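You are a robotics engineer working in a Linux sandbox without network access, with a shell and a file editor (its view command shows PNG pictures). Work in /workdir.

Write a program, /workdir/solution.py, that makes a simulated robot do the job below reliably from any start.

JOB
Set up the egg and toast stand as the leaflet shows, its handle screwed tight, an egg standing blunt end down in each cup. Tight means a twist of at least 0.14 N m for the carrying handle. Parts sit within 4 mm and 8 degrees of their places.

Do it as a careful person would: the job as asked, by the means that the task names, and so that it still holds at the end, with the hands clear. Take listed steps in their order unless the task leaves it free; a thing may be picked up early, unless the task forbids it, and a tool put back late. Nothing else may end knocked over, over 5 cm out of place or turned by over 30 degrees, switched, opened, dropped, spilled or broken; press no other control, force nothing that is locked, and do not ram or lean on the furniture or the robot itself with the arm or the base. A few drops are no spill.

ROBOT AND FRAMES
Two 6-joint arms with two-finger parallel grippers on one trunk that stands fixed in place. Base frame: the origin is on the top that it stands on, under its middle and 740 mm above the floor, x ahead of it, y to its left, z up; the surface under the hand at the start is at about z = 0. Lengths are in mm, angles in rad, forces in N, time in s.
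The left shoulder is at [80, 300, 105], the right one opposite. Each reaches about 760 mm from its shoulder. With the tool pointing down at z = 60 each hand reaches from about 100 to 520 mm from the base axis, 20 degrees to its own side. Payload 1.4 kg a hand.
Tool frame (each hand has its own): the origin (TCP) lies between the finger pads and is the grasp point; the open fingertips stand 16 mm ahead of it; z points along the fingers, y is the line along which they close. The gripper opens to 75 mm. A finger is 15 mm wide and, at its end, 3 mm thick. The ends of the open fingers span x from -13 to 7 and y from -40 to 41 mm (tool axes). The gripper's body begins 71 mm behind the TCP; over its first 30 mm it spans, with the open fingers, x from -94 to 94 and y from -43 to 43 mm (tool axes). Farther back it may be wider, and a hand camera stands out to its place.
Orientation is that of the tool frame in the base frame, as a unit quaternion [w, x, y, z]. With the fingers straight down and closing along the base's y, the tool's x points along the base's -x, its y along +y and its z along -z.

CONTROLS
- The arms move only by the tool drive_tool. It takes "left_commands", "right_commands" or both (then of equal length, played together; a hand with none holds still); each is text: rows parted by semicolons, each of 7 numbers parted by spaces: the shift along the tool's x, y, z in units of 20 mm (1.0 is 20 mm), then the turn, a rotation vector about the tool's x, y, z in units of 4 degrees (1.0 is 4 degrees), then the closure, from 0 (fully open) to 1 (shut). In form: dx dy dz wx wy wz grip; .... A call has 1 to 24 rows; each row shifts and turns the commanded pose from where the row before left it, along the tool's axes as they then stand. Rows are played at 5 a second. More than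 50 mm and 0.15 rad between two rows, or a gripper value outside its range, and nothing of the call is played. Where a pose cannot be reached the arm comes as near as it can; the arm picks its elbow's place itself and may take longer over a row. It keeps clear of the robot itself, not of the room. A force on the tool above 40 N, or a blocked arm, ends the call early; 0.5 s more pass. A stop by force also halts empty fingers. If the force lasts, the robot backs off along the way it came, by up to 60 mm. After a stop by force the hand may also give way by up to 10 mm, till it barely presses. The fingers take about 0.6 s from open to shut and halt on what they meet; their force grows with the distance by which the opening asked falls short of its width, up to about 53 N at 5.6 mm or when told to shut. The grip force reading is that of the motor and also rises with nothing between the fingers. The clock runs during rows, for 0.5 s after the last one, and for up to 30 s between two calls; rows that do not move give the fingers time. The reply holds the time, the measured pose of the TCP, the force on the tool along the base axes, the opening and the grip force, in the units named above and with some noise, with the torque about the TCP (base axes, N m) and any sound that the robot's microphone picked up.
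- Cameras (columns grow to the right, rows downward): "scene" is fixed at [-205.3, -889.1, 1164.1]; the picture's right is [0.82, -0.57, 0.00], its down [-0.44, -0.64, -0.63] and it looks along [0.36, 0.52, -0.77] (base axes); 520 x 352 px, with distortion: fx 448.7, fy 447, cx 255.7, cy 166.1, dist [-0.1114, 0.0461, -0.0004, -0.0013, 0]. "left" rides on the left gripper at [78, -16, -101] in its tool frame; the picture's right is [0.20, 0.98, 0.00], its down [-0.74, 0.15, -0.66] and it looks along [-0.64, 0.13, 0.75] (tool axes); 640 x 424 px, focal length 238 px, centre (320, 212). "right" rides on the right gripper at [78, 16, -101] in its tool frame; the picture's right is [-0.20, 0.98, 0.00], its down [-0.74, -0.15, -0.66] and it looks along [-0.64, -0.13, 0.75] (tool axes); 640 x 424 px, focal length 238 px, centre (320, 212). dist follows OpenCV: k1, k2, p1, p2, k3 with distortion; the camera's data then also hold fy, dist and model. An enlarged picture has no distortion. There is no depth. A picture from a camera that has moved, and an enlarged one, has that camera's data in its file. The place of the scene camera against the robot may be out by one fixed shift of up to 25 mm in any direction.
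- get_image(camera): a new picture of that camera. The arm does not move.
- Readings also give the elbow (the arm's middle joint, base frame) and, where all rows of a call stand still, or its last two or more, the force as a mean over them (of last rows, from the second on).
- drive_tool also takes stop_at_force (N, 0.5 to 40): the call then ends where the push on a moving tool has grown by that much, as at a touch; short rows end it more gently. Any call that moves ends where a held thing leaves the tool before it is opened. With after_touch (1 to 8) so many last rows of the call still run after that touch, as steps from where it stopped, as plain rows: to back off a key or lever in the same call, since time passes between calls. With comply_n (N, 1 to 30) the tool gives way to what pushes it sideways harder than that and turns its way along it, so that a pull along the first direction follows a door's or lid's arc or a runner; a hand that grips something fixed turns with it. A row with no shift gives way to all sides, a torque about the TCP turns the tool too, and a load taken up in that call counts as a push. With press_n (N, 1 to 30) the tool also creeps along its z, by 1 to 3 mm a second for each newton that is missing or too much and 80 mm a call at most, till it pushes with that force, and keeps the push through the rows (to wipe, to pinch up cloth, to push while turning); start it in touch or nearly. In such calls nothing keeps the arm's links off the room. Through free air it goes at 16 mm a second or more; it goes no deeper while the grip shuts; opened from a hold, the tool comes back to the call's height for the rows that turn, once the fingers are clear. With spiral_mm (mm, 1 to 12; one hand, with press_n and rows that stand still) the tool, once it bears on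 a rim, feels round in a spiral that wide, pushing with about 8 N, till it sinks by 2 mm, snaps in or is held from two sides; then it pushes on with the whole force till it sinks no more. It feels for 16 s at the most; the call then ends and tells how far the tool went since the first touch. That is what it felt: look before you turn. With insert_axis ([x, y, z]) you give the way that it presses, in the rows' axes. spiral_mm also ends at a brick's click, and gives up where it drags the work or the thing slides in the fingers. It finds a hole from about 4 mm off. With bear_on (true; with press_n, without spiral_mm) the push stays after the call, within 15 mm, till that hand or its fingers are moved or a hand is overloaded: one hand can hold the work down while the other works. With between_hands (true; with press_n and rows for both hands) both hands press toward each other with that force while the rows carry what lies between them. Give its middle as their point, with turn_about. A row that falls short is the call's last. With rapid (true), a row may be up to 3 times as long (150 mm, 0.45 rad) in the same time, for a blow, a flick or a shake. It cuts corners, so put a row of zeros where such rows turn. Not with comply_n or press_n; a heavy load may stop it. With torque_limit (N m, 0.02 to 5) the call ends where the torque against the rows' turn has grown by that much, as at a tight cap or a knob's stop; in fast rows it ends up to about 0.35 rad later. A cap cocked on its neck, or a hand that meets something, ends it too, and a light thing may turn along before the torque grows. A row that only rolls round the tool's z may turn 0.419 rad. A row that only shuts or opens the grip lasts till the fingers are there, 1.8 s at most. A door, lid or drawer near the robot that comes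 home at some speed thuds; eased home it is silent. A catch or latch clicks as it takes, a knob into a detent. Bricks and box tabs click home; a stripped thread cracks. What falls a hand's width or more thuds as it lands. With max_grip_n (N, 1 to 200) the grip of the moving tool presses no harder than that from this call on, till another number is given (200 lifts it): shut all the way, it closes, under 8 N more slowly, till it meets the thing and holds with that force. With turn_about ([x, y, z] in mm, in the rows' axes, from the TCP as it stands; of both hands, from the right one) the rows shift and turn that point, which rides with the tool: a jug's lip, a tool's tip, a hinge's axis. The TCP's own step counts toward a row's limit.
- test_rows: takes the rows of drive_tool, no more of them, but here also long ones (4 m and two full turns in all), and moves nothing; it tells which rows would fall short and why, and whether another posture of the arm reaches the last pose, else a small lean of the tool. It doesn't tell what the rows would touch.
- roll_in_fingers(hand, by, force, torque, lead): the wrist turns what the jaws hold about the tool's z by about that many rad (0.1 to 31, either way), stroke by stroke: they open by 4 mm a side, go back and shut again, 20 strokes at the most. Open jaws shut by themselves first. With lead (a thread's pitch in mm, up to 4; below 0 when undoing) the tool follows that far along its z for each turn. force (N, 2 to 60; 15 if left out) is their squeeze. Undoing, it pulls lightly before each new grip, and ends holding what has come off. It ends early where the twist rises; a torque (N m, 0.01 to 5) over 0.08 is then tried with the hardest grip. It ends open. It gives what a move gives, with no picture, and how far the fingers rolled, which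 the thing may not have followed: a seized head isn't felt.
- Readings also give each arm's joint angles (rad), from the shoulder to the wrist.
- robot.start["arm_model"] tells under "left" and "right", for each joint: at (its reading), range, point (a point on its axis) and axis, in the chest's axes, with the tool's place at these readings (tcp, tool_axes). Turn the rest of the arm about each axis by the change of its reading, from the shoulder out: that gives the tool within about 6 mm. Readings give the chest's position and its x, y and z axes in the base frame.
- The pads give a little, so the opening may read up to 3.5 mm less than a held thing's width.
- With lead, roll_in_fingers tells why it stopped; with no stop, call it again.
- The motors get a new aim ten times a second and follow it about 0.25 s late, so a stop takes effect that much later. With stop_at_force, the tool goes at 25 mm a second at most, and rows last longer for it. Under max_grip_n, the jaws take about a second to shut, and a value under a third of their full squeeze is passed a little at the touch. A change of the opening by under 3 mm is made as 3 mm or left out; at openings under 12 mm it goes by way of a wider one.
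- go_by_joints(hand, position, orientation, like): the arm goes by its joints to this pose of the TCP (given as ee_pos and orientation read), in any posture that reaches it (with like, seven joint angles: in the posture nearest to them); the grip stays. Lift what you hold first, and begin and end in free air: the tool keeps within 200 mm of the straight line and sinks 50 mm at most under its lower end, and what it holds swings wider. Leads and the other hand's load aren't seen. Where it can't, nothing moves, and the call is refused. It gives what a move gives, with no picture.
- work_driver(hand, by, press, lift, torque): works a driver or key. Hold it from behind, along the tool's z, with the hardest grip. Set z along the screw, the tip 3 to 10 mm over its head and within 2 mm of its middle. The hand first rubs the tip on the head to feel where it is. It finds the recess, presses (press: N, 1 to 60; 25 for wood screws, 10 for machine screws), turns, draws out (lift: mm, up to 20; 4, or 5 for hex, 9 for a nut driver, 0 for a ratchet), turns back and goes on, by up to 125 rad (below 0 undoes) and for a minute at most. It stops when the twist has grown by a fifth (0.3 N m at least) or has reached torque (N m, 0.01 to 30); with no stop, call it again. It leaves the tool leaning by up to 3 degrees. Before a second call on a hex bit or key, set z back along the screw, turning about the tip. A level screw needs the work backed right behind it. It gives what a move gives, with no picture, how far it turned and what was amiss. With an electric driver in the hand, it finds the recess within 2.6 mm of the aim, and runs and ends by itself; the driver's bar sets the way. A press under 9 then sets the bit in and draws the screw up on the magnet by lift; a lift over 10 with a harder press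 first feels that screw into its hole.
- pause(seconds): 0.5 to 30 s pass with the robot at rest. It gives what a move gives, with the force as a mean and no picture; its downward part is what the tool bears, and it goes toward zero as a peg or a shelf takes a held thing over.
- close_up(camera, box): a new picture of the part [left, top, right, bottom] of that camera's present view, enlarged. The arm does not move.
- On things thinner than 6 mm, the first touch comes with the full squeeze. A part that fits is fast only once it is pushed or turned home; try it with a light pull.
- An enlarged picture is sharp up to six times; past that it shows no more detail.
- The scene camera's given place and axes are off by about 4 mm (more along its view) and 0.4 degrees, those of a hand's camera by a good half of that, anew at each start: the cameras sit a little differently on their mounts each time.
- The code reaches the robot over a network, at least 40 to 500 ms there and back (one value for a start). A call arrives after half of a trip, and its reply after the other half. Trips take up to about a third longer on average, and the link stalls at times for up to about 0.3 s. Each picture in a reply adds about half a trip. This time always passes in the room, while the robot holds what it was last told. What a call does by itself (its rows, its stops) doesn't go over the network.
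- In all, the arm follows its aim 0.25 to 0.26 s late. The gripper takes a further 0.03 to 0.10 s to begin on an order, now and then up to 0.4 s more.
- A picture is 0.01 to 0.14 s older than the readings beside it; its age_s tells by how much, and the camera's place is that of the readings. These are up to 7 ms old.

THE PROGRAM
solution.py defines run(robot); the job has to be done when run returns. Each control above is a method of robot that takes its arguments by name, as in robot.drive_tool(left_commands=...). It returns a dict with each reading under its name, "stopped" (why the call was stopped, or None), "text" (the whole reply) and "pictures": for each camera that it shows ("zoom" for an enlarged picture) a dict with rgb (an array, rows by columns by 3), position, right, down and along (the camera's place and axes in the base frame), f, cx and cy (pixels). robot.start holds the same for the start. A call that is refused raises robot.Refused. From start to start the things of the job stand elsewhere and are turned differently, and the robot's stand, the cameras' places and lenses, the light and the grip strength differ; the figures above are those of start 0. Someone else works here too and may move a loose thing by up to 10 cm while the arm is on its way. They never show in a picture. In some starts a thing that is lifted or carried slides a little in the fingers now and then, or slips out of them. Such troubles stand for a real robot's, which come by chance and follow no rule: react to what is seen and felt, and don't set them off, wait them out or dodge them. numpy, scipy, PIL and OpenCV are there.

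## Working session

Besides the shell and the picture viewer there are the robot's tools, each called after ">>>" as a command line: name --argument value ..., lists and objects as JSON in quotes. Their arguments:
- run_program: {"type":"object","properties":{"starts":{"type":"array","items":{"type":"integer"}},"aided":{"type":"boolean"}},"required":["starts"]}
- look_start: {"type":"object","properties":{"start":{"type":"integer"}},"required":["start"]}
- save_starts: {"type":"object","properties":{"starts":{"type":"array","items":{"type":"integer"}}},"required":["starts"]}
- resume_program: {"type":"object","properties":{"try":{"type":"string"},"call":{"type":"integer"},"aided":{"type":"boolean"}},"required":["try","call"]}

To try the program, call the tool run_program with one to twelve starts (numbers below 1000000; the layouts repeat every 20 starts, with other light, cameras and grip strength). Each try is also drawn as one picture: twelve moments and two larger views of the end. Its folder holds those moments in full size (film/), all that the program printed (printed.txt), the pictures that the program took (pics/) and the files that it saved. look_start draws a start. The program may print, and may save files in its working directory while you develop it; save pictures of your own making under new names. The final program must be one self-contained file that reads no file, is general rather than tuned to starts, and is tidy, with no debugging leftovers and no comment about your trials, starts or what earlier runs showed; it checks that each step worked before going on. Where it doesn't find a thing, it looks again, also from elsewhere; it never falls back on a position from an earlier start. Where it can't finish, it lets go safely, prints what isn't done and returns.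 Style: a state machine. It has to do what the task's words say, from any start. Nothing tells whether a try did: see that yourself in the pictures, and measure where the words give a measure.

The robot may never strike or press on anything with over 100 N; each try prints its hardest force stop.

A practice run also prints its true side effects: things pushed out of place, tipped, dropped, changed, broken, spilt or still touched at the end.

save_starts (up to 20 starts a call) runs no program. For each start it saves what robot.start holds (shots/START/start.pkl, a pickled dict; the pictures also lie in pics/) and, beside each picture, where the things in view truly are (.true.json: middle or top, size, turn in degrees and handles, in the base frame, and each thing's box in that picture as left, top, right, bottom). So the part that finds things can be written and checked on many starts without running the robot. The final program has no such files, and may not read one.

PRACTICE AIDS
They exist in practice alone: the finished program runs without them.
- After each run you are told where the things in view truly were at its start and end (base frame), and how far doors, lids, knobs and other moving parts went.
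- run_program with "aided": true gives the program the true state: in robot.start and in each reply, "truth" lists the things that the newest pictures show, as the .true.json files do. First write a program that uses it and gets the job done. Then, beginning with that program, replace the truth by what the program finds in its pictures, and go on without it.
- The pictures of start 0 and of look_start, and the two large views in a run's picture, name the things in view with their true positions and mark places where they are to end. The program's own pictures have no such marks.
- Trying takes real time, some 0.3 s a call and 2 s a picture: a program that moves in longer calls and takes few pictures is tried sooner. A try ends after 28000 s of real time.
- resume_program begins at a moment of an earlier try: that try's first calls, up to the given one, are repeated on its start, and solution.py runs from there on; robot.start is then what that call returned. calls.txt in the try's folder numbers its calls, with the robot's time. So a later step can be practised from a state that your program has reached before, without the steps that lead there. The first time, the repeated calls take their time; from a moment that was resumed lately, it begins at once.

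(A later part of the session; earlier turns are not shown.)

```bash
cd /workdir && cat src/9_job.py
```

```text
# ---------------------------------------------------------------- searching

LOOSE = {"handle": "rack", "egg": "tray", "cup": "tray", "salt pot": "tray"}
TRAY_AREAS = {"rack": (120, 500, -150, 330), "tray": (120, 500, -750, -300)}


class Search:
    """Looks for landmarks and parts, and from elsewhere if they do not show."""

    def __init__(self, world, motion, eyes, hands):
        self.world, self.motion, self.eyes, self.hands = world, motion, eyes, hands

    def view_from(self, hand, target, distance, side=Z, roll=None, around=None):
        self.motion.park(OTHER[hand])
        self.motion.visit(hand, self.eyes.viewpoints(hand, target, distance, side, roll, count=4))
        return self.view(hand, around)

    def view(self, camera, around=None):
        view = self.eyes.look(camera, around)
        self.eyes.orient(view)
        return view

    def trays(self):
        world, eyes = self.world, self.eyes
        for yaw in (None, 0.0, -0.7, 0.6):
            if yaw is not None:
                self.motion.travel("left", np.r_[min(yaw, 0.0), PARKED[1:]])
                self.motion.travel("right", np.r_[yaw, PARKED[1:]])
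            view = eyes.first["scene"] if yaw is None else eyes.look("scene")
            for name in sorted(TRAY_AREAS.keys() - world.landmarks):
                eyes.find_landmark(view, name, TRAY_AREAS[name], np.arange(-24, 25, 3) * DEG)
            if world.landmarks >= TRAY_AREAS.keys():
                return
        raise Setback("the trays are not to be seen")

    def base(self):
        """Finds the base and which way it faces, and gives the views that were taken for it."""
        world, eyes = self.world, self.eyes
        between = (world.frame("rack")[:3, 3] + world.frame("tray")[:3, 3]) / 2
        faced, views = False, []
        for roll, aside in ((1.3, 0), (0, 0), (-1.3, 0), (0.6, -70), (-0.6, 70), (1.3, -120)):
            target = world.frame("base")[:3, 3] if "base" in world.landmarks else between + aside * X
            view = self.view_from("right", target, 300, Z, roll)
            if "base" in world.landmarks or eyes.find_landmark(view, "base", square(between, 180), np.arange(0, 360, 3) * DEG):
                faced = faced or eyes.face_base(view)
                views.append(view)
            if faced and len(views) >= 3:
                return views
        world.landmarks.discard("base")
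        raise Setback("the base is not to be seen")

    def follow_landmarks(self):
        """Sees whether the base and the trays are where they were, and follows one that was moved."""
        view = self.eyes.look("scene")
        for name, seen in self.eyes.orient(view).items():
            if seen is False:
                self.eyes.follow_landmark(view, name)
        for hand in SIDE:
            if self.world.held(hand):
                view = self.eyes.look(hand)
                if self.eyes.sight(view, "base") is False:
                    self.eyes.follow_landmark(view, "base")

    def harvest(self, view):
        """Forgets the loose parts that a view shows to be gone, and notes the missing ones that stand in it."""
        world = self.world
        for part in [part for part in world.parts if part.frame == "table" and part.kind.name in LOOSE and world.surveyed]:
            if self.eyes.share(view, part) > 0.85 and self.hands.spot(view, part, 5) is False:
                world.forget(part)
        for name, home in LOOSE.items():
            kind = KINDS[name]
            if world.missing(kind):
                fits = self.eyes.find_standing(view, kind, square(world.frame(home)[:3, 3], 380))
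                world.parts += [Part(kind, "table", fit.pose) for fit in fits[:world.missing(kind)]]

    def standing_parts(self, kinds, places):
        """Looks over the trays for the parts that stand loose, and then from above some places."""
        world = self.world
        for home in sorted({LOOSE[kind.name] for kind in kinds}):
            self.harvest(self.view("scene", apply(world.frame(home), box((-300, 190), (-200, 200), (0, 100)))))
        for place in places:
            if any(world.missing(kind) for kind in kinds):
                self.harvest(self.view_from("left" if place[1] > 0 else "right", place, 300))

    def lost_part(self, kind, place):
        """Looks from several sides for a part that stands in a seat, stands loose or has fallen near a place."""
        world, hand = self.world, "left" if place[1] > 0 else "right"
        across, around = unit(np.cross(Z, place - ARM_FOOT[hand])), place + box((-150, 150), (-150, 150), (0, 70))
        views = [self.view_from(hand, place, 270, Z + 0.35 * side * across) for side in (1, -1)]
        self.motion.park(hand)
        views.append(self.view("scene", around))
        for seat in world.free_seats(kind):
            part = Part(kind, seat.frame, seat.pose)
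            if seat.frame != "table" and world.missing(kind) and self.eyes.refit(
                    part, views, self.hands.looseness(part) + spread([1, 1, 3], 0.01), support=0.68):
                world.add(kind, world.pose(part))
        while world.missing(kind) and (fit := self.eyes.find_fallen(views, kind, square(place, 150))):
            log("FALLEN", kind.name, apply(fit.pose, kind.shape.middle), tilt_of(fit.pose) / DEG, bearing(fit.pose[:3, 2]) / DEG, fit.supports, fit=(fit, views))  # DEV
            part, middle = Part(kind, "table", fit.pose), apply(fit.pose, kind.shape.middle)
            if fit.support < 0.7 and not self.hands.spot(self.view_from(hand, middle, 190), part, 3):
                break
            world.add(kind, fit.pose)
        for view in views:
            self.harvest(view)

    def places(self, kind):
        """Where to look for a part, the likeliest places first."""
        world = self.world
        first = world.last_seen.get(kind.name, world.frame(LOOSE.get(kind.name, "rack"))[:3, 3] - 60 * X)
        others = [world.frame(name)[:3, 3] * [1, 1, 0] + step for name, steps in (
            ("tray", [(50, 0, 0), (-110, 0, 0), (-280, -50, 0), (-60, -170, 0)]),
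            ("base", [(40, 0, 0), (-150, 90, 0)]), ("rack", [(40, 0, 0), (-140, 0, 0)])) for step in steps]
        return [first] + sorted((place for place in others if length(place - first) > 60), key=lambda p: length(p - first))


# ---------------------------------------------------------------- the job

MOST_TRIES, MOST_SEARCHES, MOST_SETBACKS, MOST_INSPECTIONS = 9, 10, 30, 3
EASY = 6.5      # a plan that costs less is not worth a way by a second seat


class Job:
    """The state machine. Each state is a method that returns the next one."""

    def __init__(self, robot):
        self.robot, self.world = robot, World(robot.start)
        self.motion, self.eyes = Motion(robot, self.world), Eyes(robot, self.world)
        self.hands = Hands(self.world, self.motion, self.eyes)
        self.search = Search(self.world, self.motion, self.eyes, self.hands)
        self.wanted = self.plan = None      # the seat to be filled next, and the move that is under way for it
        self.twists, self.tight, self.searches = [], False, dict.fromkeys(KINDS, 0)
        self.setbacks = self.placings = self.inspections = 0

    def run(self):
        state = self.wake
        state = dev_begin(self) or state  # DEV
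        while state:
            log("==", state.__name__)  # DEV
            dev_state(self, state)  # DEV
            try:
                state = state()
            except (Setback, self.robot.Refused) as setback:
                print(f"Setback: {setback}")
                log("SETBACK", setback)  # DEV
                self.setbacks += 1
                endings = {self.give_up: self.finish, self.finish: self.report}
                state = endings.get(state, self.recover if self.setbacks < MOST_SETBACKS else self.give_up)

    # ---- planning and judging

    def open_seats(self):
        return [seat for seat in self.world.seats if not seat.done and seat.tries < MOST_TRIES and self.world.can_take(seat)]

    def lost_kinds(self):
        return [kind for name, kind in KINDS.items() if self.world.missing(kind) and self.searches[name] < MOST_SEARCHES]

    def stages(self, kind, parts):
        """Seats in which a part can be left to be grasped anew, each with an extra cost."""
        for seat in self.world.free_seats(kind):
            if seat.frame == "rack" and kind.name == "spoon":
                yield from ((3, replace(seat, pose=seat.pose @ turn(Z, yaw))) for yaw in np.arange(4) * math.pi / 4)
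            else:
                yield 0 if seat.frame == "base" else 3, seat
        for hand in SIDE:
            for spot in self.world.free_spots(hand, parts):
                if kind.name in ("handle", "salt pot", "cup"):
                    yield 3, Seat(kind, "table", shift(spot))
                if kind.name != "egg" or parts[0].is_fallen():
                    for yaw in bearing(spot - ARM_FOOT[hand]) - QUARTER + np.array([-1.2, 0, 1.2]):
                        yield 15, Seat(kind, "table", standing(*spot, yaw) @ resting(kind.shape, X, kind.falls[0]))

    def cheapest_way(self, seat, parts, stages, stops, bound=np.inf):
        """The cost and the first move of the best way to a seat with at most so many stops on stages."""
        direct = self.hands.best_plan(parts, seat)
        best = (direct.cost, direct) if direct and direct.cost < bound else (bound, None)
        for extra, stage in stages if stops else []:
            if extra + EASY < best[0] and (first := self.hands.best_plan(parts, stage)):
                later = [item for item in stages if item[1] is not stage and tilt_of(item[1].pose) < 0.3]
                staged, spent = Part(seat.kind, stage.frame, stage.pose), extra + first.cost
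                cost, onward = self.cheapest_way(seat, [staged], later, stops - 1, best[0] - spent)
                best = (spent + cost, first) if onward else best
        return best

    def next_move(self, seat, parts):
        """The best plan that brings one of some parts to a seat, or else to where it can be grasped anew; or None."""
        stages = [item for item in self.stages(seat.kind, parts) if item[1] is not seat]
        return next(filter(None, (self.cheapest_way(seat, parts, stages, stops)[1] for stops in (1, 2, 3))), None)

    def sits_right(self, seat):
        """Whether a seat's part is upright, turned rightly, and down in the seat, which then holds it in its middle."""
        error = inverse(seat.pose) @ seat.part.pose
        turned = abs(wrap(yaw_of(error), math.pi)) if seat.kind.turns < ROUND else 0.0
        log("SEATED", seat.kind.name, True, error[:3, 3], tilt_of(error) / DEG, turned / DEG)  # DEV
        if seat.kind.name == "handle":
            return self.tight and error[2, 3] < 1.5 and tilt_of(error) < 4 * DEG
        return length(error[:2, 3]) < 6 and error[2, 3] < 4 and max(tilt_of(error), turned) < 7 * DEG

    # ---- states

    def wake(self):
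        for hand in SIDE:
            self.motion.relax(hand)
        return self.survey

    def survey(self):
        """Finds the trays, the base and the parts. Seeing the base from several sides also calibrates both arms."""
        world, search = self.world, self.search
        search.trays()
        for seat in world.holders:
            seat.part = Part(seat.kind, seat.frame, seat.pose)
        world.parts = [seat.part for seat in world.holders]
        for view in search.base()[::-1]:
            search.harvest(view)
        for roll in (-1.2, 0.3):
            search.harvest(search.view_from("left", world.frame("base")[:3, 3], 280, Z + 0.7 * Y, roll))
        self.motion.park("left")
        for kind in (KINDS[name] for name in LOOSE):
            if world.missing(kind):
                search.standing_parts([kind], search.places(kind)[:5])
        world.holders += [Seat(egg.kind, "table", egg.pose, 4, part=egg) for egg in world.parts if egg.kind.name == "egg"]
        world.surveyed = True
        return self.choose

    def choose(self):
        """Picks the next seat, inner and far ones first, and plans a move toward filling it."""
        world, seats = self.world, self.open_seats()
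        if not seats:
            return self.inspect
        if self.lost_kinds():
            return self.look_for_part
        seat = self.wanted = min((seat for seat in seats if seat.kind is seats[0].kind), key=lambda seat: (
            abs(seat.pose[0, 3]), -length(world.pose(seat)[:3, 3] - ARM_FOOT["right"])))
        seat.tries += 1
        if seat.kind.name == "handle" and seat.part:
            return self.screw
        if seat.part and self.sits_right(seat):
            seat.done = True
            return self.choose
        parts = [part for part in world.parts if part.kind is seat.kind
                 and not any(other.done and other.part is part for other in world.seats)]
        astray = [part for part in parts if part.is_fallen() or world.ground(world.pose(part)[:3, 3]) == BASE_TOP]
        self.plan = self.next_move(seat, [seat.part] if seat.part else astray[:1] or parts) if parts else None
        if not self.plan and astray and len(parts) > 1 and not seat.part:
            self.plan = self.next_move(seat, [part for part in parts if part is not astray[0]])
        if not self.plan:
            log("NO OPTIONS", seat.kind.name)  # DEV
            seat.tries = MOST_TRIES
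            return self.choose
        log("PLAN", seat.kind.name, self.plan.hand, self.plan.width, round(180 - tilt_of(self.plan.grasp) / DEG), self.plan.grasp[:3, 3], "to", self.plan.seat.frame, self.plan.seat.pose[:2, 3], round(tilt_of(self.plan.seat.pose) / DEG), self.plan.seat is not seat, self.plan.cost)  # DEV
        return self.fetch

    def look_for_part(self):
        kind = self.lost_kinds()[0]
        self.searches[kind.name] += 1
        for place in self.search.places(kind):
            self.search.lost_part(kind, place)
            if not self.world.missing(kind):
                return self.choose
        print(f"One {kind.name} is nowhere to be seen.")
        self.searches[kind.name] += MOST_SEARCHES // 2
        return self.choose

    def fetch(self):
        self.motion.park(OTHER[self.plan.hand])
        self.placings = 0
        self.hands.pick(self.plan)
        return self.place

    def place(self):
        hand, part, seat, hands = self.plan.hand, self.plan.part, self.plan.seat, self.hands
        self.placings += 1
        goal = hands.carry(hand, seat)
        if seat.frame == "table":
            hands.set_down(hand, goal)
        else:
            hands.insert(hand, goal)
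            hands.push_home(hand, goal)
        hands.release(hand, seat.frame)
        self.world.occupy(part)
        if seat is self.world.seats[0]:
            return self.screw
        hands.withdraw(hand, part)
        return self.check

    def screw(self):
        """Turns the handle down its stud, stroke by stroke, till it is seen to be down and felt to be tight."""
        hands, part = self.hands, self.wanted.part
        part.width = part.kind.grasps[0].width
        hand = max(SIDE, key=lambda hand: len(hands.stroke(hand, part)))
        stroke = hands.stroke(hand, part)
        if len(stroke) < 5:
            raise Setback("the handle is too far off to be turned")
        self.plan = Plan(0, hand, part, stroke[len(stroke) // 2], part.width, self.wanted)
        at_knob = [h for h in SIDE if length((self.world.frame(h) - self.world.pose(part) @ self.plan.grasp)[:3, 3]) < 15]
        if hand not in at_knob:
            for other in at_knob:
                hands.withdraw(other, part)
            self.motion.park(OTHER[hand])
            hands.reach_for(self.plan)
        for _ in range(300 // len(stroke)):
            hands.wind_back(hand, part, stroke)
            if not hands.examine(part, [hand]):
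                self.world.forget(part)
                raise Setback("the handle is not on its stud")
            self.tight = hands.wind_on(hand, part, stroke, self.twists)
            if self.tight:
                self.motion.open(hand, opening(part.width, TAKING_SLACK))
                hands.withdraw(hand, part)
                return self.check
        raise Setback("the handle does not get tight")

    def check(self):
        """Sees whether the part that was let go stands as it should."""
        part, seat = self.plan.part, self.plan.seat
        if self.hands.examine(part, [*SIDE, "scene"]) is False:
            self.world.forget(part)
            raise Setback(f"the {part.kind.name} is not where it was let go")
        seat.done = seat is self.wanted and seat.part is part and self.sits_right(seat)
        return self.choose

    def recover(self):
        """Gets the hands clear, and finds out what they still hold and what has been moved."""
        world, motion = self.world, self.motion
        if not world.surveyed:
            return self.survey
        working = self.plan.hand if self.plan else "right"
        if self.plan:
            self.plan.part.fumbled_by += (working,)
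        for hand in (OTHER[working], working):
            arm, part = world.arms[hand], world.held(hand)
            if part:
                motion.close(hand, part.kind.squeeze, rows=12)
                part.width = arm.gap
                if arm.gap < 2.2:
                    log("LOST", part.kind.name, world.pose(part)[:3, 3])  # DEV
                    world.forget(part)
            elif arm.closure == 1:
                motion.open(hand, opening(arm.gap, LEAVING_SLACK))
            if hand == working and world.frame(hand)[2, 3] < BASE_TOP + TALLEST + 20:
                motion.rise(hand, 35, stride=5, free=False)
            motion.clear_away(hand)
        motion.clear_away(OTHER[working])
        self.search.follow_landmarks()
        if world.held(working):
            return self.place if self.placings % 2 or not self.placings else self.divert
        return self.choose

    def divert(self):
        """Finds another seat for a held part that would not go into the one that it was meant for."""
        plan = self.plan
        rated = [(extra + self.hands.aim(plan.hand, stage)[0], stage)
                 for extra, stage in self.stages(plan.part.kind, [plan.part]) if stage is not plan.seat]
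        cost, plan.seat = min(rated, key=lambda item: item[0], default=(np.inf, plan.seat))
        if np.isfinite(cost) and self.placings < 4:
            return self.place
        self.hands.lay_aside(plan.hand)
        return self.choose

    def inspect(self):
        """Looks at the stand from several sides, and goes back to whatever does not sit right."""
        world = self.world
        self.inspections += 1
        middle = apply(world.frame("base"), 35 * Z)
        around = apply(world.frame("base"), box((-135, 135), (-90, 90), (0, 100)))
        views = [self.search.view_from(hand, middle, 270, side, around=around)
                 for hand, side in (("left", Z + Y), ("right", Z - 0.7 * X), ("right", Z - 0.9 * Y))]
        self.motion.park("right")
        views.append(self.search.view("scene", around))
        for seat in [seat for seat in world.seats if seat.done]:
            if self.hands.measure(seat.part, views) is False:
                world.forget(seat.part)
            seat.done = seat.done and self.sits_right(seat)
        log("FINAL", "".join("x" if seat.done else "-" for seat in world.seats))  # DEV
        return self.choose if self.open_seats() and self.inspections < MOST_INSPECTIONS else self.finish

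    def give_up(self):
        for hand in SIDE:
            if self.world.held(hand):
                self.hands.lay_aside(hand)
        return self.finish

    def finish(self):
        for hand in (*SIDE, *SIDE):
            self.motion.clear_away(hand)
        return self.report

    def report(self):
        undone = [seat.kind.name for seat in self.world.seats if not seat.done]
        print("Not done: " + ", ".join(undone) + "." if undone else "The stand is set up.")


def run(robot):
    Job(robot).run()
```

```bash
cd /workdir && cat src/6_motion.py
```

```text
# ---------------------------------------------------------------- motion

PARKED = np.array([0.0, -0.35, 1.5, 1.4, 0.0, 0.0])
PARKED_HIGH = np.array([0.0, -0.4, 1.0, 1.3, 0.0, 0.0])
DETOURS = [(0, 0), (35, 0), (75, 0), (125, 0), (60, 80), (130, 130), (190, 40)]   # upward, and toward the arm's foot
MARGIN, CRUISE = 18.0, 80.0


def displaced(hand, q, offset):
    """Joint angles that move the TCP by an offset; the tool tilts outward, or else comes nearer, where it must."""
    T = shift(offset) @ forward(hand, q)
    outward = np.array([math.cos(q[0]), math.sin(q[0]), 0])
    pulls, tilts = grid(np.arange(0, 200, 25), np.arange(0, 0.7, 0.02))
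    options = backward(hand, shift(np.outer(-pulls, outward)) @ turned_about(T, T[:3, 3], np.cross(outward, Z), tilts))
    options = options[(joint_room(options) > min(0.02, joint_room(q) - 0.01)) & (abs(options[:, 0] - q[0]) < 0.6)]
    return options[0] if len(options) else q


def lifted(hand, q, rise, pull=0.0):
    return displaced(hand, q, [-pull * math.cos(q[0]), -pull * math.sin(q[0]), rise])


def paced(hand, path, strides):
    """Joint angles along a dense path, about a stride of the tool apart."""
    tools = forward(hand, path)
    steps = untwist(inverse(tools[:-1]) @ tools[1:])
    run = np.r_[0, np.cumsum(np.maximum(length(steps[:, :3]), 320 * length(steps[:, 3:])) / strides + 1e-9)]
    at = np.linspace(0, run[-1], math.ceil(run[-1]) + 1)
    return np.stack([np.interp(at, run, angles) for angles in path.T], 1)


class Router:
    """Finds an arm's way round obstacles, with a margin that may shrink only toward the way's two ends."""

    def __init__(self, obstacles, gap, load):
        self.obstacles, self.hand, self.gap, self.load = obstacles, obstacles.hand, gap, load

    def through(self, *corners):
        return paced(self.hand, np.vstack([np.linspace(a, b, 16) for a, b in zip(corners, corners[1:])]), 10)

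    def clearance(self, path):
        return self.obstacles.clearance(path, self.gap, self.load)

    def best(self, paths):
        """The first of some paths that keeps its margin, or else the least cramped one."""
        rated = []
        for path in paths:
            clear, gained = self.clearance(path), 2.0 * np.arange(len(path)) - 2
            if (clear >= np.minimum(MARGIN, np.minimum(clear[0] + gained, clear[-1] + gained[::-1]))).all():
                return path
            rated.append((np.exp(-clear / 2).sum(), path))
        return min(rated, key=lambda item: item[0])[1]

    def detours(self, q, far):
        """Places over an end of a way; on a far way only those high enough to pass over small things that were moved."""
        places = np.array([lifted(self.hand, q, *detour) for detour in DETOURS])
        under = balls(FINGERTIP * Z, 0) if self.load is None else self.load
        heights = placed(forward(self.hand, places), under)[..., 2].min(1)
        return places[heights >= min(CRUISE, heights.max())] if far else places

    def arch(self, start, goal):
        far = length((forward(self.hand, start) - forward(self.hand, goal))[:2, 3]) > 60
        outs, ins = self.detours(start, far), self.detours(goal, far)
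        return self.best(sorted([self.through(start, a, b, goal) for a in outs for b in ins], key=len))

    def way_out(self, q):
        """The roomiest short path out of a tight place."""
        offsets = np.vstack([ring(20, 40, 8), ring(45, 25, 8), ring(35, 75, 8), [40 * Z, 80 * Z]])
        paths = [np.linspace(q, displaced(self.hand, q, offset), 8) for offset in offsets]
        return min(paths, key=lambda path: np.exp(-self.clearance(path) / 6) @ [0, 1, 1, 1, 1, 1, 1, 4])

    def ways(self, start, goal):
        yield self.arch(start, goal)
        out, back = self.way_out(start), self.way_out(goal)[::-1]
        for head, tail in (([start], back), (out, [goal]), (out, back)):
            yield self.through(*head, *self.arch(head[-1], tail[0]), *tail)

    def route(self, start, goal):
        """The joint angles for each row of a move, which is slower at its ends and in tight places."""
        path = self.best(self.ways(start, goal))
        clear, ramp = self.clearance(path), 10 + 9 * np.arange(len(path) - 1)
        if clear.min() < 6: log("tight route", self.hand, clear[0], clear.min(), clear[-1])  # DEV
        if clear.min() < min(5, clear[0], max(clear[-1], -3)) - 3:
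            raise NoWay(f"the {self.hand} arm has no free way")
        room = 1.3 * ndimage.minimum_filter1d(clear, 3)[1:]
        return paced(self.hand, path, np.clip(np.min([room, ramp, ramp[::-1]], axis=0), 8, 38))[1:]


class Motion:
    """Moves arms and fingers. Poses are true ones, as far as the calibration knows."""

    def __init__(self, robot, world):
        self.robot, self.world, self.calibration = robot, world, world.calibration

    def take_in(self, reply):
        for hand, arm in self.world.arms.items():
            before = arm.q
            arm.read(reply)
            self.calibration.moved(hand, abs(arm.q - before))

    def relax(self, hand):
        """Tells the arm to be where it is, which also makes its command known again."""
        arm = self.world.arms[hand]
        arm.told = np.clip(arm.q + arm.lag[:, 0], JOINT_MIN, JOINT_MAX)
        T = forward(hand, arm.told)
        x, y, z, w = Rotation.from_matrix(T[:3, :3]).as_quat().tolist()
        try:
            self.take_in(self.robot.go_by_joints(hand=hand, position=T[:3, 3].tolist(), orientation=[w, x, y, z]))
        except self.robot.Refused:
            log("relax refused")  # DEV
            arm.lag_cov[:, 0, 0] += 0.02 ** 2

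    def drive(self, hand, commands, **options):
        """Plays joint commands as rows of the tool."""
        arm, rows = self.world.arms[hand], []
        commands = np.clip(commands, JOINT_MIN + 0.002, JOINT_MAX - 0.002)
        for before, q in zip([arm.told, *commands], commands):
            step = untwist(inverse(forward(hand, before)) @ forward(hand, q))
            count = 1 + int(max(length(step[:3]) / 48, length(step[3:]) / 0.145))
            tools = forward(hand, np.linspace(before, q, count + 1))
            rows.extend(untwist(inverse(tools[:-1]) @ tools[1:]) / np.repeat([20, 4 * DEG], 3))
        arm.told = commands[-1]
        for chunk in np.array_split(rows, math.ceil(len(rows) / 24)):
            text = ";".join(" ".join(f"{value:.5f}" for value in [*row, arm.closure]) for row in chunk)
            reply = self.robot.drive_tool(**{f"{hand}_commands": text}, **options)
            self.take_in(reply)
            if reply["stopped"] or any("out of reach" in key for key in reply):
                self.relax(hand)
                raise Setback(f"the {hand} arm was stopped: {reply['stopped'] or 'out of reach'}")

    def follow(self, hand, path, free=True):
        """Takes the joints along a path; a move in free air also shows how much they lag."""
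        arm = self.world.arms[hand]
        if joint_room(np.asarray(path)).min() < -0.035:
            raise Setback(f"the {hand} arm does not reach")
        before, (commands, sense) = arm.q, arm.commands(path)
        self.drive(hand, commands)
        if free:
            arm.learn_lag(sense, arm.q - before)

    def travel(self, hand, goal, gap=None):
        """Goes round obstacles to a set of joint angles, and brings empty fingers to a gap on the way."""
        arm, part = self.world.arms[hand], self.world.held(hand)
        if joint_room(goal) < -0.03:
            raise Setback(f"the {hand} arm does not reach")
        if gap is not None:
            arm.closure = 1 - gap / FULL_GAP
        elif abs(goal - arm.q).max() < (0.005 if part else 0.04):
            return
        self.make_way(hand, goal)
        load = placed(part.pose, part.kind.shape.bulk) if part else None
        self.follow(hand, Router(Obstacles(self.world, hand), max(arm.gap, gap or 0), load).route(arm.q, goal))

    def parking(self, hand, others):
        """Where an arm can wait while the other one takes up some joint angles."""
        swept = np.concatenate(arm_bulk(OTHER[hand], others), -2).reshape(-1, 4)
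        return PARKED if gaps(swept, np.vstack(arm_bulk(hand, PARKED))) > MARGIN else PARKED_HIGH

    def make_way(self, hand, goal):
        """Raises the other arm if it is parked too near an arm's way."""
        other = self.world.arms[OTHER[hand]]
        way = np.linspace(lifted(hand, self.world.arms[hand].q, 50), lifted(hand, goal, 50), 8)
        if abs(other.q - PARKED).max() < 0.1 and self.parking(other.hand, np.vstack([way, goal])) is PARKED_HIGH:
            self.follow(other.hand, paced(other.hand, np.linspace(other.q, PARKED_HIGH, 16), 25)[1:])

    def line(self, hand, start, poses, stride):
        tools = []
        for a, b in zip([start, *poses], poses):
            step = untwist(inverse(a) @ b)
            count = max(1, math.ceil(max(length(step[:3]), 160 * length(step[3:])) / stride))
            tools.extend(a @ twist(np.outer(np.arange(1, count + 1) / count, step)))
        return self.calibration.joints(hand, np.array(tools))

    def slide(self, hand, *poses, stride=10.0, free=True):
        """Moves the tool along straight lines through poses."""
        self.follow(hand, self.line(hand, self.world.frame(hand), poses, stride), free)

    def rise(self, hand, height, stride=10.0, free=True):
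        goal = self.calibration.tool(hand, lifted(hand, self.world.arms[hand].q, height))
        self.slide(hand, goal, stride=stride, free=free)

    def settle(self, hand, pose, tolerance, free=True):
        for _ in range(3):
            if length(self.world.frame(hand)[:3, 3] - pose[:3, 3]) <= tolerance:
                return
            self.slide(hand, pose, stride=4, free=free)

    def ease(self, hand):
        """Takes the push off whatever the tool touches."""
        arm = self.world.arms[hand]
        self.drive(hand, [arm.q + arm.lag[:, 0]])

    def open(self, hand, gap):
        arm = self.world.arms[hand]
        arm.closure = 1 - min(gap, FULL_GAP) / FULL_GAP
        self.drive(hand, [arm.told] * 2)

    def close(self, hand, squeeze, rows=6):
        arm = self.world.arms[hand]
        arm.closure = 1.0
        self.drive(hand, [arm.q + arm.lag[:, 0]] * rows, max_grip_n=squeeze)

    def visit(self, hand, goals):
        """Goes to the first of some goals to which there is a free way. Tells whether there was one."""
        for goal in goals[:4]:
            try:
                self.travel(hand, goal)
                return True
            except NoWay:
                continue
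        return False

    def is_parked(self, hand):
        return min(abs(self.world.arms[hand].q - q).max() for q in (PARKED, PARKED_HIGH)) < 0.1

    def park(self, hand):
        if not self.is_parked(hand):
            self.travel(hand, self.parking(hand, self.world.arms[OTHER[hand]].q))

    def clear_away(self, hand):
        """Parks an empty hand, if it has a free way."""
        with suppress(NoWay):
            if not self.world.held(hand):
                self.park(hand)
```

```bash
cd /workdir && cat src/7_eyes.py
```

```text
# ---------------------------------------------------------------- looking

CLEAR_RAY = unit(np.array([0, -0.42, 1]))   # through the middle of what the fingers leave free of a hand's picture
BALL = lathe((-1, 0), (-0.5, 0.87), (0, 1), (0.5, 0.87), (1, 0), count=8)


def square(point, half):
    return point[0] - half, point[0] + half, point[1] - half, point[1] + half


class Eyes:
    """Takes pictures and brings what they show into the world."""

    def __init__(self, robot, world):
        self.robot, self.world, self.calibration = robot, world, world.calibration
        self.first = {camera: self.develop(camera, picture) for camera, picture in robot.start["pictures"].items()}

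    def furnish(self, view, postures):
        """Gives a view its true pose and the robot's outline, for the arms' joint angles."""
        view.q, view.arms = postures.get(view.camera), []
        view.pose = self.calibration.camera(view)
        for hand, q in postures.items():
            tool, fingers = self.calibration.tool(hand, q), finger_pieces(self.world.arms[hand].gap)
            links = [ball[:3] + ball[3] * BALL for ball in np.vstack(arm_bulk(hand, q)[:2])]
            view.arms += [np.vstack(pair) for pair in zip(links, links[1:])]
            if hand == view.camera:
                view.gripper = [apply(inverse(view.pose) @ tool, piece) for piece in fingers + [PALM]]
            else:
                view.arms += [apply(tool, piece) for piece in fingers + GRIPPER_BODY[hand]]
        return view

    def postures(self, **changed):
        return {hand: changed.get(hand, arm.q) for hand, arm in self.world.arms.items()}

    def develop(self, camera, picture):
        view = View(camera, picture)
        if camera in SIDE:
            arm = self.world.arms[camera]
            arm.q = backward(camera, view.reported @ inverse(arm.mount))
        return self.furnish(view, self.postures())

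    def imagine(self, camera, **changed):
        """A view without a new picture, to work out what a camera would see."""
        view, postures = copy.copy(self.first[camera]), self.postures(**changed)
        if camera in SIDE:
            view.reported = forward(camera, postures[camera]) @ self.world.arms[camera].mount
        return self.furnish(view, postures)

    def look(self, camera, around=None):
        """A new picture, enlarged round some points if these are given."""
        if around is not None:
            view = self.imagine(camera)
            uv = np.clip(view.project(around), 0, view.size)
            share = max((np.ptp(uv, axis=0) / view.size).max(), 1 / 6)
            if share < 0.9:
                half = share * view.size / 2
                middle = np.clip((uv.min(0) + uv.max(0)) / 2, half, view.size - half)
                frame = [int(round(value)) for value in (*(middle - half), *(middle + half))]
                return self.develop(camera, self.robot.close_up(camera=camera, box=frame)["pictures"]["zoom"])
        return self.develop(camera, self.robot.get_image(camera=camera)["pictures"][camera])

    def screen(self, view, but=None):
        view.hide([apply(self.world.pose(part), piece) for part in self.world.parts if part is not but
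                   for piece in part.kind.shape.pieces])

    def share(self, view, part):
        """How much of a part's outline a view shows."""
        self.screen(view, but=part)
        return Outline(part.kind.shape.above(self.world.sunk(part)), self.world.pose(part), view).share

    def would_show(self, camera, part):
        return self.share(self.imagine(camera), part) > 0.25

    def sight(self, view, name, close=False, support=0.66):
        """Corrects the calibration by a landmark. Tells whether it is where it should be, or None if out of sight."""
        self.screen(view)
        shape, pose = self.world.shape(name, close), self.world.frame(name)
        outline = Outline(shape, pose, view)
        if len(outline.uv) < 16 or shape is TRAY and outline.share < 0.3:
            return None
        fit = refine(shape, [view], pose, self.calibration.doubt(view, name))
        log("sight", name, view.camera, fit.x[:3], 1000 * fit.x[3:], fit.support, fit.count, fit=(fit, [view]))  # DEV
        if fit.support >= support:
            self.calibration.learn(view, name, fit)
        return fit.support >= support or (None if fit.count < 40 else False)

    def with_edges(self, camera, name, points):
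        """Some points, and those of a landmark's edges that a camera sees nearest to them."""
        view, pose = self.imagine(camera), self.world.frame(name)
        self.screen(view)
        outline = Outline(self.world.shape(name, close=True), pose, view)
        nearest = np.argsort(length((outline.uv - view.project(points).mean(0)) / view.size))[:60]
        return np.vstack([points, apply(pose, outline.points[nearest])])

    def look_at(self, cameras, name, around):
        """Close views of some points on a landmark, each with whether it shows the landmark where it should be."""
        if name not in self.world.landmarks:
            return {self.look(camera, around): None for camera in cameras}
        views = {}
        for camera in cameras:
            view = self.look(camera, self.with_edges(camera, name, around))
            views[view] = self.sight(view, name, close=True, support=0.5 if any(views.values()) else 0.66)
            if not any(views.values()):
                views[view] = self.sight(self.look(camera), name)
        return views

    def orient(self, view):
        return {name: self.sight(view, name) for name in sorted(self.world.landmarks)}

    def find_landmark(self, view, name, area, yaws):
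        """Looks for a landmark all over an area."""
        self.screen(view)
        shape, best = self.world.shape(name), (0.6, None, None)
        for _, pose in scan(shape, view, [standing(0, 0, LEVELS[name], yaw) for yaw in yaws], area, 2.5, 700):
            trial = copy.deepcopy(self.calibration)
            trial.put(name, pose)
            doubt = inverse(inverse(trial.doubt(view, name)) + inverse(spread([5, 5, 30], [0.2, 0.2, 0.04])))
            fit = refine(shape, [view], pose, doubt)
            score = fit.support * min(1.0, 2.5 * Outline(shape, fit.pose, view).share)
            log("  candidate", name, pose[:2, 3], yaw_of(pose) / DEG, fit.support, score)  # DEV
            best = max(best, (score, pose, fit), key=lambda item: item[0])
        _, pose, fit = best
        if fit:
            self.calibration.put(name, pose)
            self.calibration.learn(view, name, fit)
            self.world.landmarks.add(name)
            log("found", name, view.camera, self.calibration.values(name), fit.support, fit=(fit, [view]))  # DEV
        return bool(fit)

    def follow_landmark(self, view, name):
        """Looks for a landmark round the place from which it has been moved."""
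        pose = self.world.frame(name)
        return self.find_landmark(view, name, square(pose[:3, 3], 130), yaw_of(pose) + np.arange(-45, 46, 3) * DEG)

    def face_base(self, view):
        """Turns the base's frame round if the salt pot's hole shows on its other side. Tells if the view settles that."""
        hole = holes_alone([SALT_HOLE], ONTO_WOOD)
        self.screen(view)
        here, opposite = (refine(hole, [view], self.world.frame("base") @ turn(Z, yaw), spread(0.5, 0.002), np.zeros(6))
                          for yaw in (0, math.pi))
        log("face", here.support, here.count, opposite.support, opposite.count)  # DEV
        if min(here.count, opposite.count) < 24 or abs(here.support - opposite.support) < 0.4:
            return False
        if opposite.support > here.support:
            self.calibration.state[self.calibration.slots["base"][2]] += math.pi
        return True

    def is_like(self, kind, fit, view):
        """Whether a fit has the colour of a kind of part."""
        body = kind.shape.pieces[-1]
        colour = view.colour(apply(fit.pose, (body[::5] + body.mean(0)) / 2))
        return not kind.tones or colour is not None and (np.clip(colour[1:], *kind.tones) == colour[1:]).all()

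    def is_new(self, pose, kind, others=()):
        """Whether a pose is apart from the known parts and from other poses."""
        taken = [apply(self.world.pose(part), part.kind.shape.middle) for part in self.world.parts]
        taken += [apply(other, kind.shape.middle) for other in others]
        return all(length(point - apply(pose, kind.shape.middle)) > (28 if kind.tones else 12) for point in taken)

    def find_standing(self, view, kind, area):
        """Fits of upright parts of a kind in an area, other than those already known, the clearest first."""
        self.screen(view)
        fits = []
        for _, pose in scan(kind.shape, view, [standing(0, 0, TRAY_FLOOR)], area, tile=90, keep=12):
            ray = pose[:3, 3] - view.pose[:3, 3]
            pose[:3, 3] += ray / ray[2] * (self.world.ground(pose[:3, 3]) - TRAY_FLOOR)
            fit = refine(kind.shape, [view], pose, spread([3, 3, 0.7], 0.01), np.zeros(6))
            if (fit.support >= 0.76 and self.is_like(kind, fit, view) and Outline(kind.shape, fit.pose, view).share > 0.55
                    and self.is_new(fit.pose, kind, [other.pose for other in fits])):
                log("found", kind.name, view.camera, fit.pose[:3, 3], fit.support, fit=(fit, [view]))  # DEV
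                fits.append(fit)
        return sorted(fits, key=lambda fit: -fit.support)

    def find_fallen(self, views, kind, area):
        """The best fit, borne out by several views, of a part that lies or leans anyhow in an area; or None."""
        shape, rated = kind.shape, [(0.48, None)]
        attitudes = [standing(0, 0, TRAY_RIM, yaw * DEG) @ resting(shape, X, fall)
                     for fall in kind.falls for yaw in range(0, 360, 8 if shape.middle[2] > 40 else 20)]
        for view in views:
            self.screen(view)
        for view in views:
            for _, pose in scan(shape, view, attitudes, area, tile=100, keep=6):
                ray = unit(apply(inverse(pose), view.pose[:3, 3]) - shape.middle)
                doubt = spread(3, [0.15, 0.15, 0.2 if kind.turns < ROUND else 0.01], shift(shape.middle))
                fit = refine(shape, views, pose, doubt + np.pad(15 ** 2 * np.outer(ray, ray), (0, 3)))
                if fit.support > 0.45:
                    fit = refine(shape, views, fit.pose, doubt / 2)
                    shares = np.array([Outline(shape, fit.pose, other).share for other in views])
                    log("  fallen?", kind.name, apply(fit.pose, shape.middle), tilt_of(fit.pose) / DEG, fit.supports, shares, sum(self.is_like(kind, fit, other) for other in views), self.world.could_rest(kind, fit.pose), fit=(fit, views))  # DEV
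                    if ((shares > 0.3).sum() >= 2 and fit.supports[shares > 0.3].min() > 0.42 and self.is_new(fit.pose, kind)
                            and self.world.could_rest(kind, fit.pose) and any(self.is_like(kind, fit, v) for v in views)):
                        rated.append((fit.support * min(1.0, 0.4 + shares.max()), fit))
        return max(rated, key=lambda item: item[0])[1]

    def refit(self, part, views, *doubts, support=0.55):
        """Corrects a part's pose within the first doubt, or within a later one if that fits clearly better.

        Tells whether the part is there, or None if it is out of sight.
        """
        pose = self.world.pose(part)
        shape = part.kind.shape.above(self.world.sunk(part))
        for view in views:
            if view.q is None or abs(view.q - self.world.arms[view.camera].q).max() < 0.005:
                view.pose = self.calibration.camera(view)
            self.screen(view, but=part)
        fits = [refine(shape, views, pose, doubt) for doubt in doubts]
        fit = fits[np.argmax([fit.support * min(1, fit.count / (0.7 * fits[0].count + 1)) - 0.07 * i for i, fit in enumerate(fits)])]
        log("refit", part.kind.name, part.frame, fit.x[:3], 1000 * fit.x[3:], fit.supports, fit.counts.tolist(), "sd", np.sqrt(np.diag(fit.cov))[:3], fit=(fit, views))  # DEV
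        if fit.count < 15:
            return None
        if fit.support < support and len(views) > 2:
            clearest = np.argsort(fit.supports * np.minimum(fit.counts, 30))[-2:]
            return self.refit(part, [views[i] for i in clearest], *doubts, support=support + 0.08)
        if fit.support >= support:
            part.pose, part.doubt = part.pose @ twist(fit.x), fit.cov
        return fit.support >= support

    def viewpoints(self, hand, target, distance, side, roll=None, count=1):
        """Joint angles at which a hand's camera sees a target from about this distance and from about this side."""
        ahead = bearing(target - ARM_FOOT[hand])
        azimuths, tilts, rolls, ranges = grid(ahead + np.arange(-90, 91, 15) * DEG, np.arange(5, 86, 10) * DEG,
                                              np.arange(-180, 180, 15) * DEG, [0.8, 1.0, 1.25, 1.55])
        tools = pointing(azimuths, tilts, rolls)
        cameras = tools @ self.world.arms[hand].mount
        rays = cameras[:, :3, :3] @ CLEAR_RAY
        tools[:, :3, 3] = target - distance * ranges[:, None] * rays - cameras[:, :3, 3]
        q = self.calibration.joints(hand, tools)
        cost = length(rays + unit(side)) + 0.8 * abs(np.log(ranges)) + 0.06 * length(q - self.world.arms[hand].q)
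        if roll is not None:
            cost += 0.4 * abs(q[:, 5] - roll)
        order = [i for i in np.argsort(cost) if joint_room(q[i]) > 0.02]
        other = self.world.arms[OTHER[hand]]
        obstacles, found = Obstacles(self.world, hand, other_arm=[other.q, lifted(other.hand, other.q, 70)]), []
        for start in range(0, min(len(order), 1200), 40):
            some = q[order[start:start + 40]]
            found.extend(some[obstacles.clearance(some, FULL_GAP) > 28])
            if len(found) >= count:
                break
        return found[:count]

    def vantages(self, hand, part):
        """Joint angles at which a hand's camera sees a part; first those that add the most to what is known of it."""
        pose, shape, rated = self.world.pose(part), part.kind.shape, []
        for side in ring(1, 0.8, 10):
            for q in self.viewpoints(hand, apply(pose, shape.middle / 2), 230, side, count=2):
                view = self.imagine(hand, **{hand: q})
                self.screen(view, but=part)
                outline = Outline(shape, pose, view)
                if outline.share > 0.3 and view.shows(pose[None, :3, 3])[0] and unit((view.pose - pose)[:3, 3])[2] > 0.35:
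                    cov = inverse(inverse(part.doubt) + outline.slope.T @ outline.slope)
                    rated.append((np.trace(cov[:3, :3]) / outline.share, q))
        return [q for _, q in sorted(rated, key=lambda item: item[0])]
```

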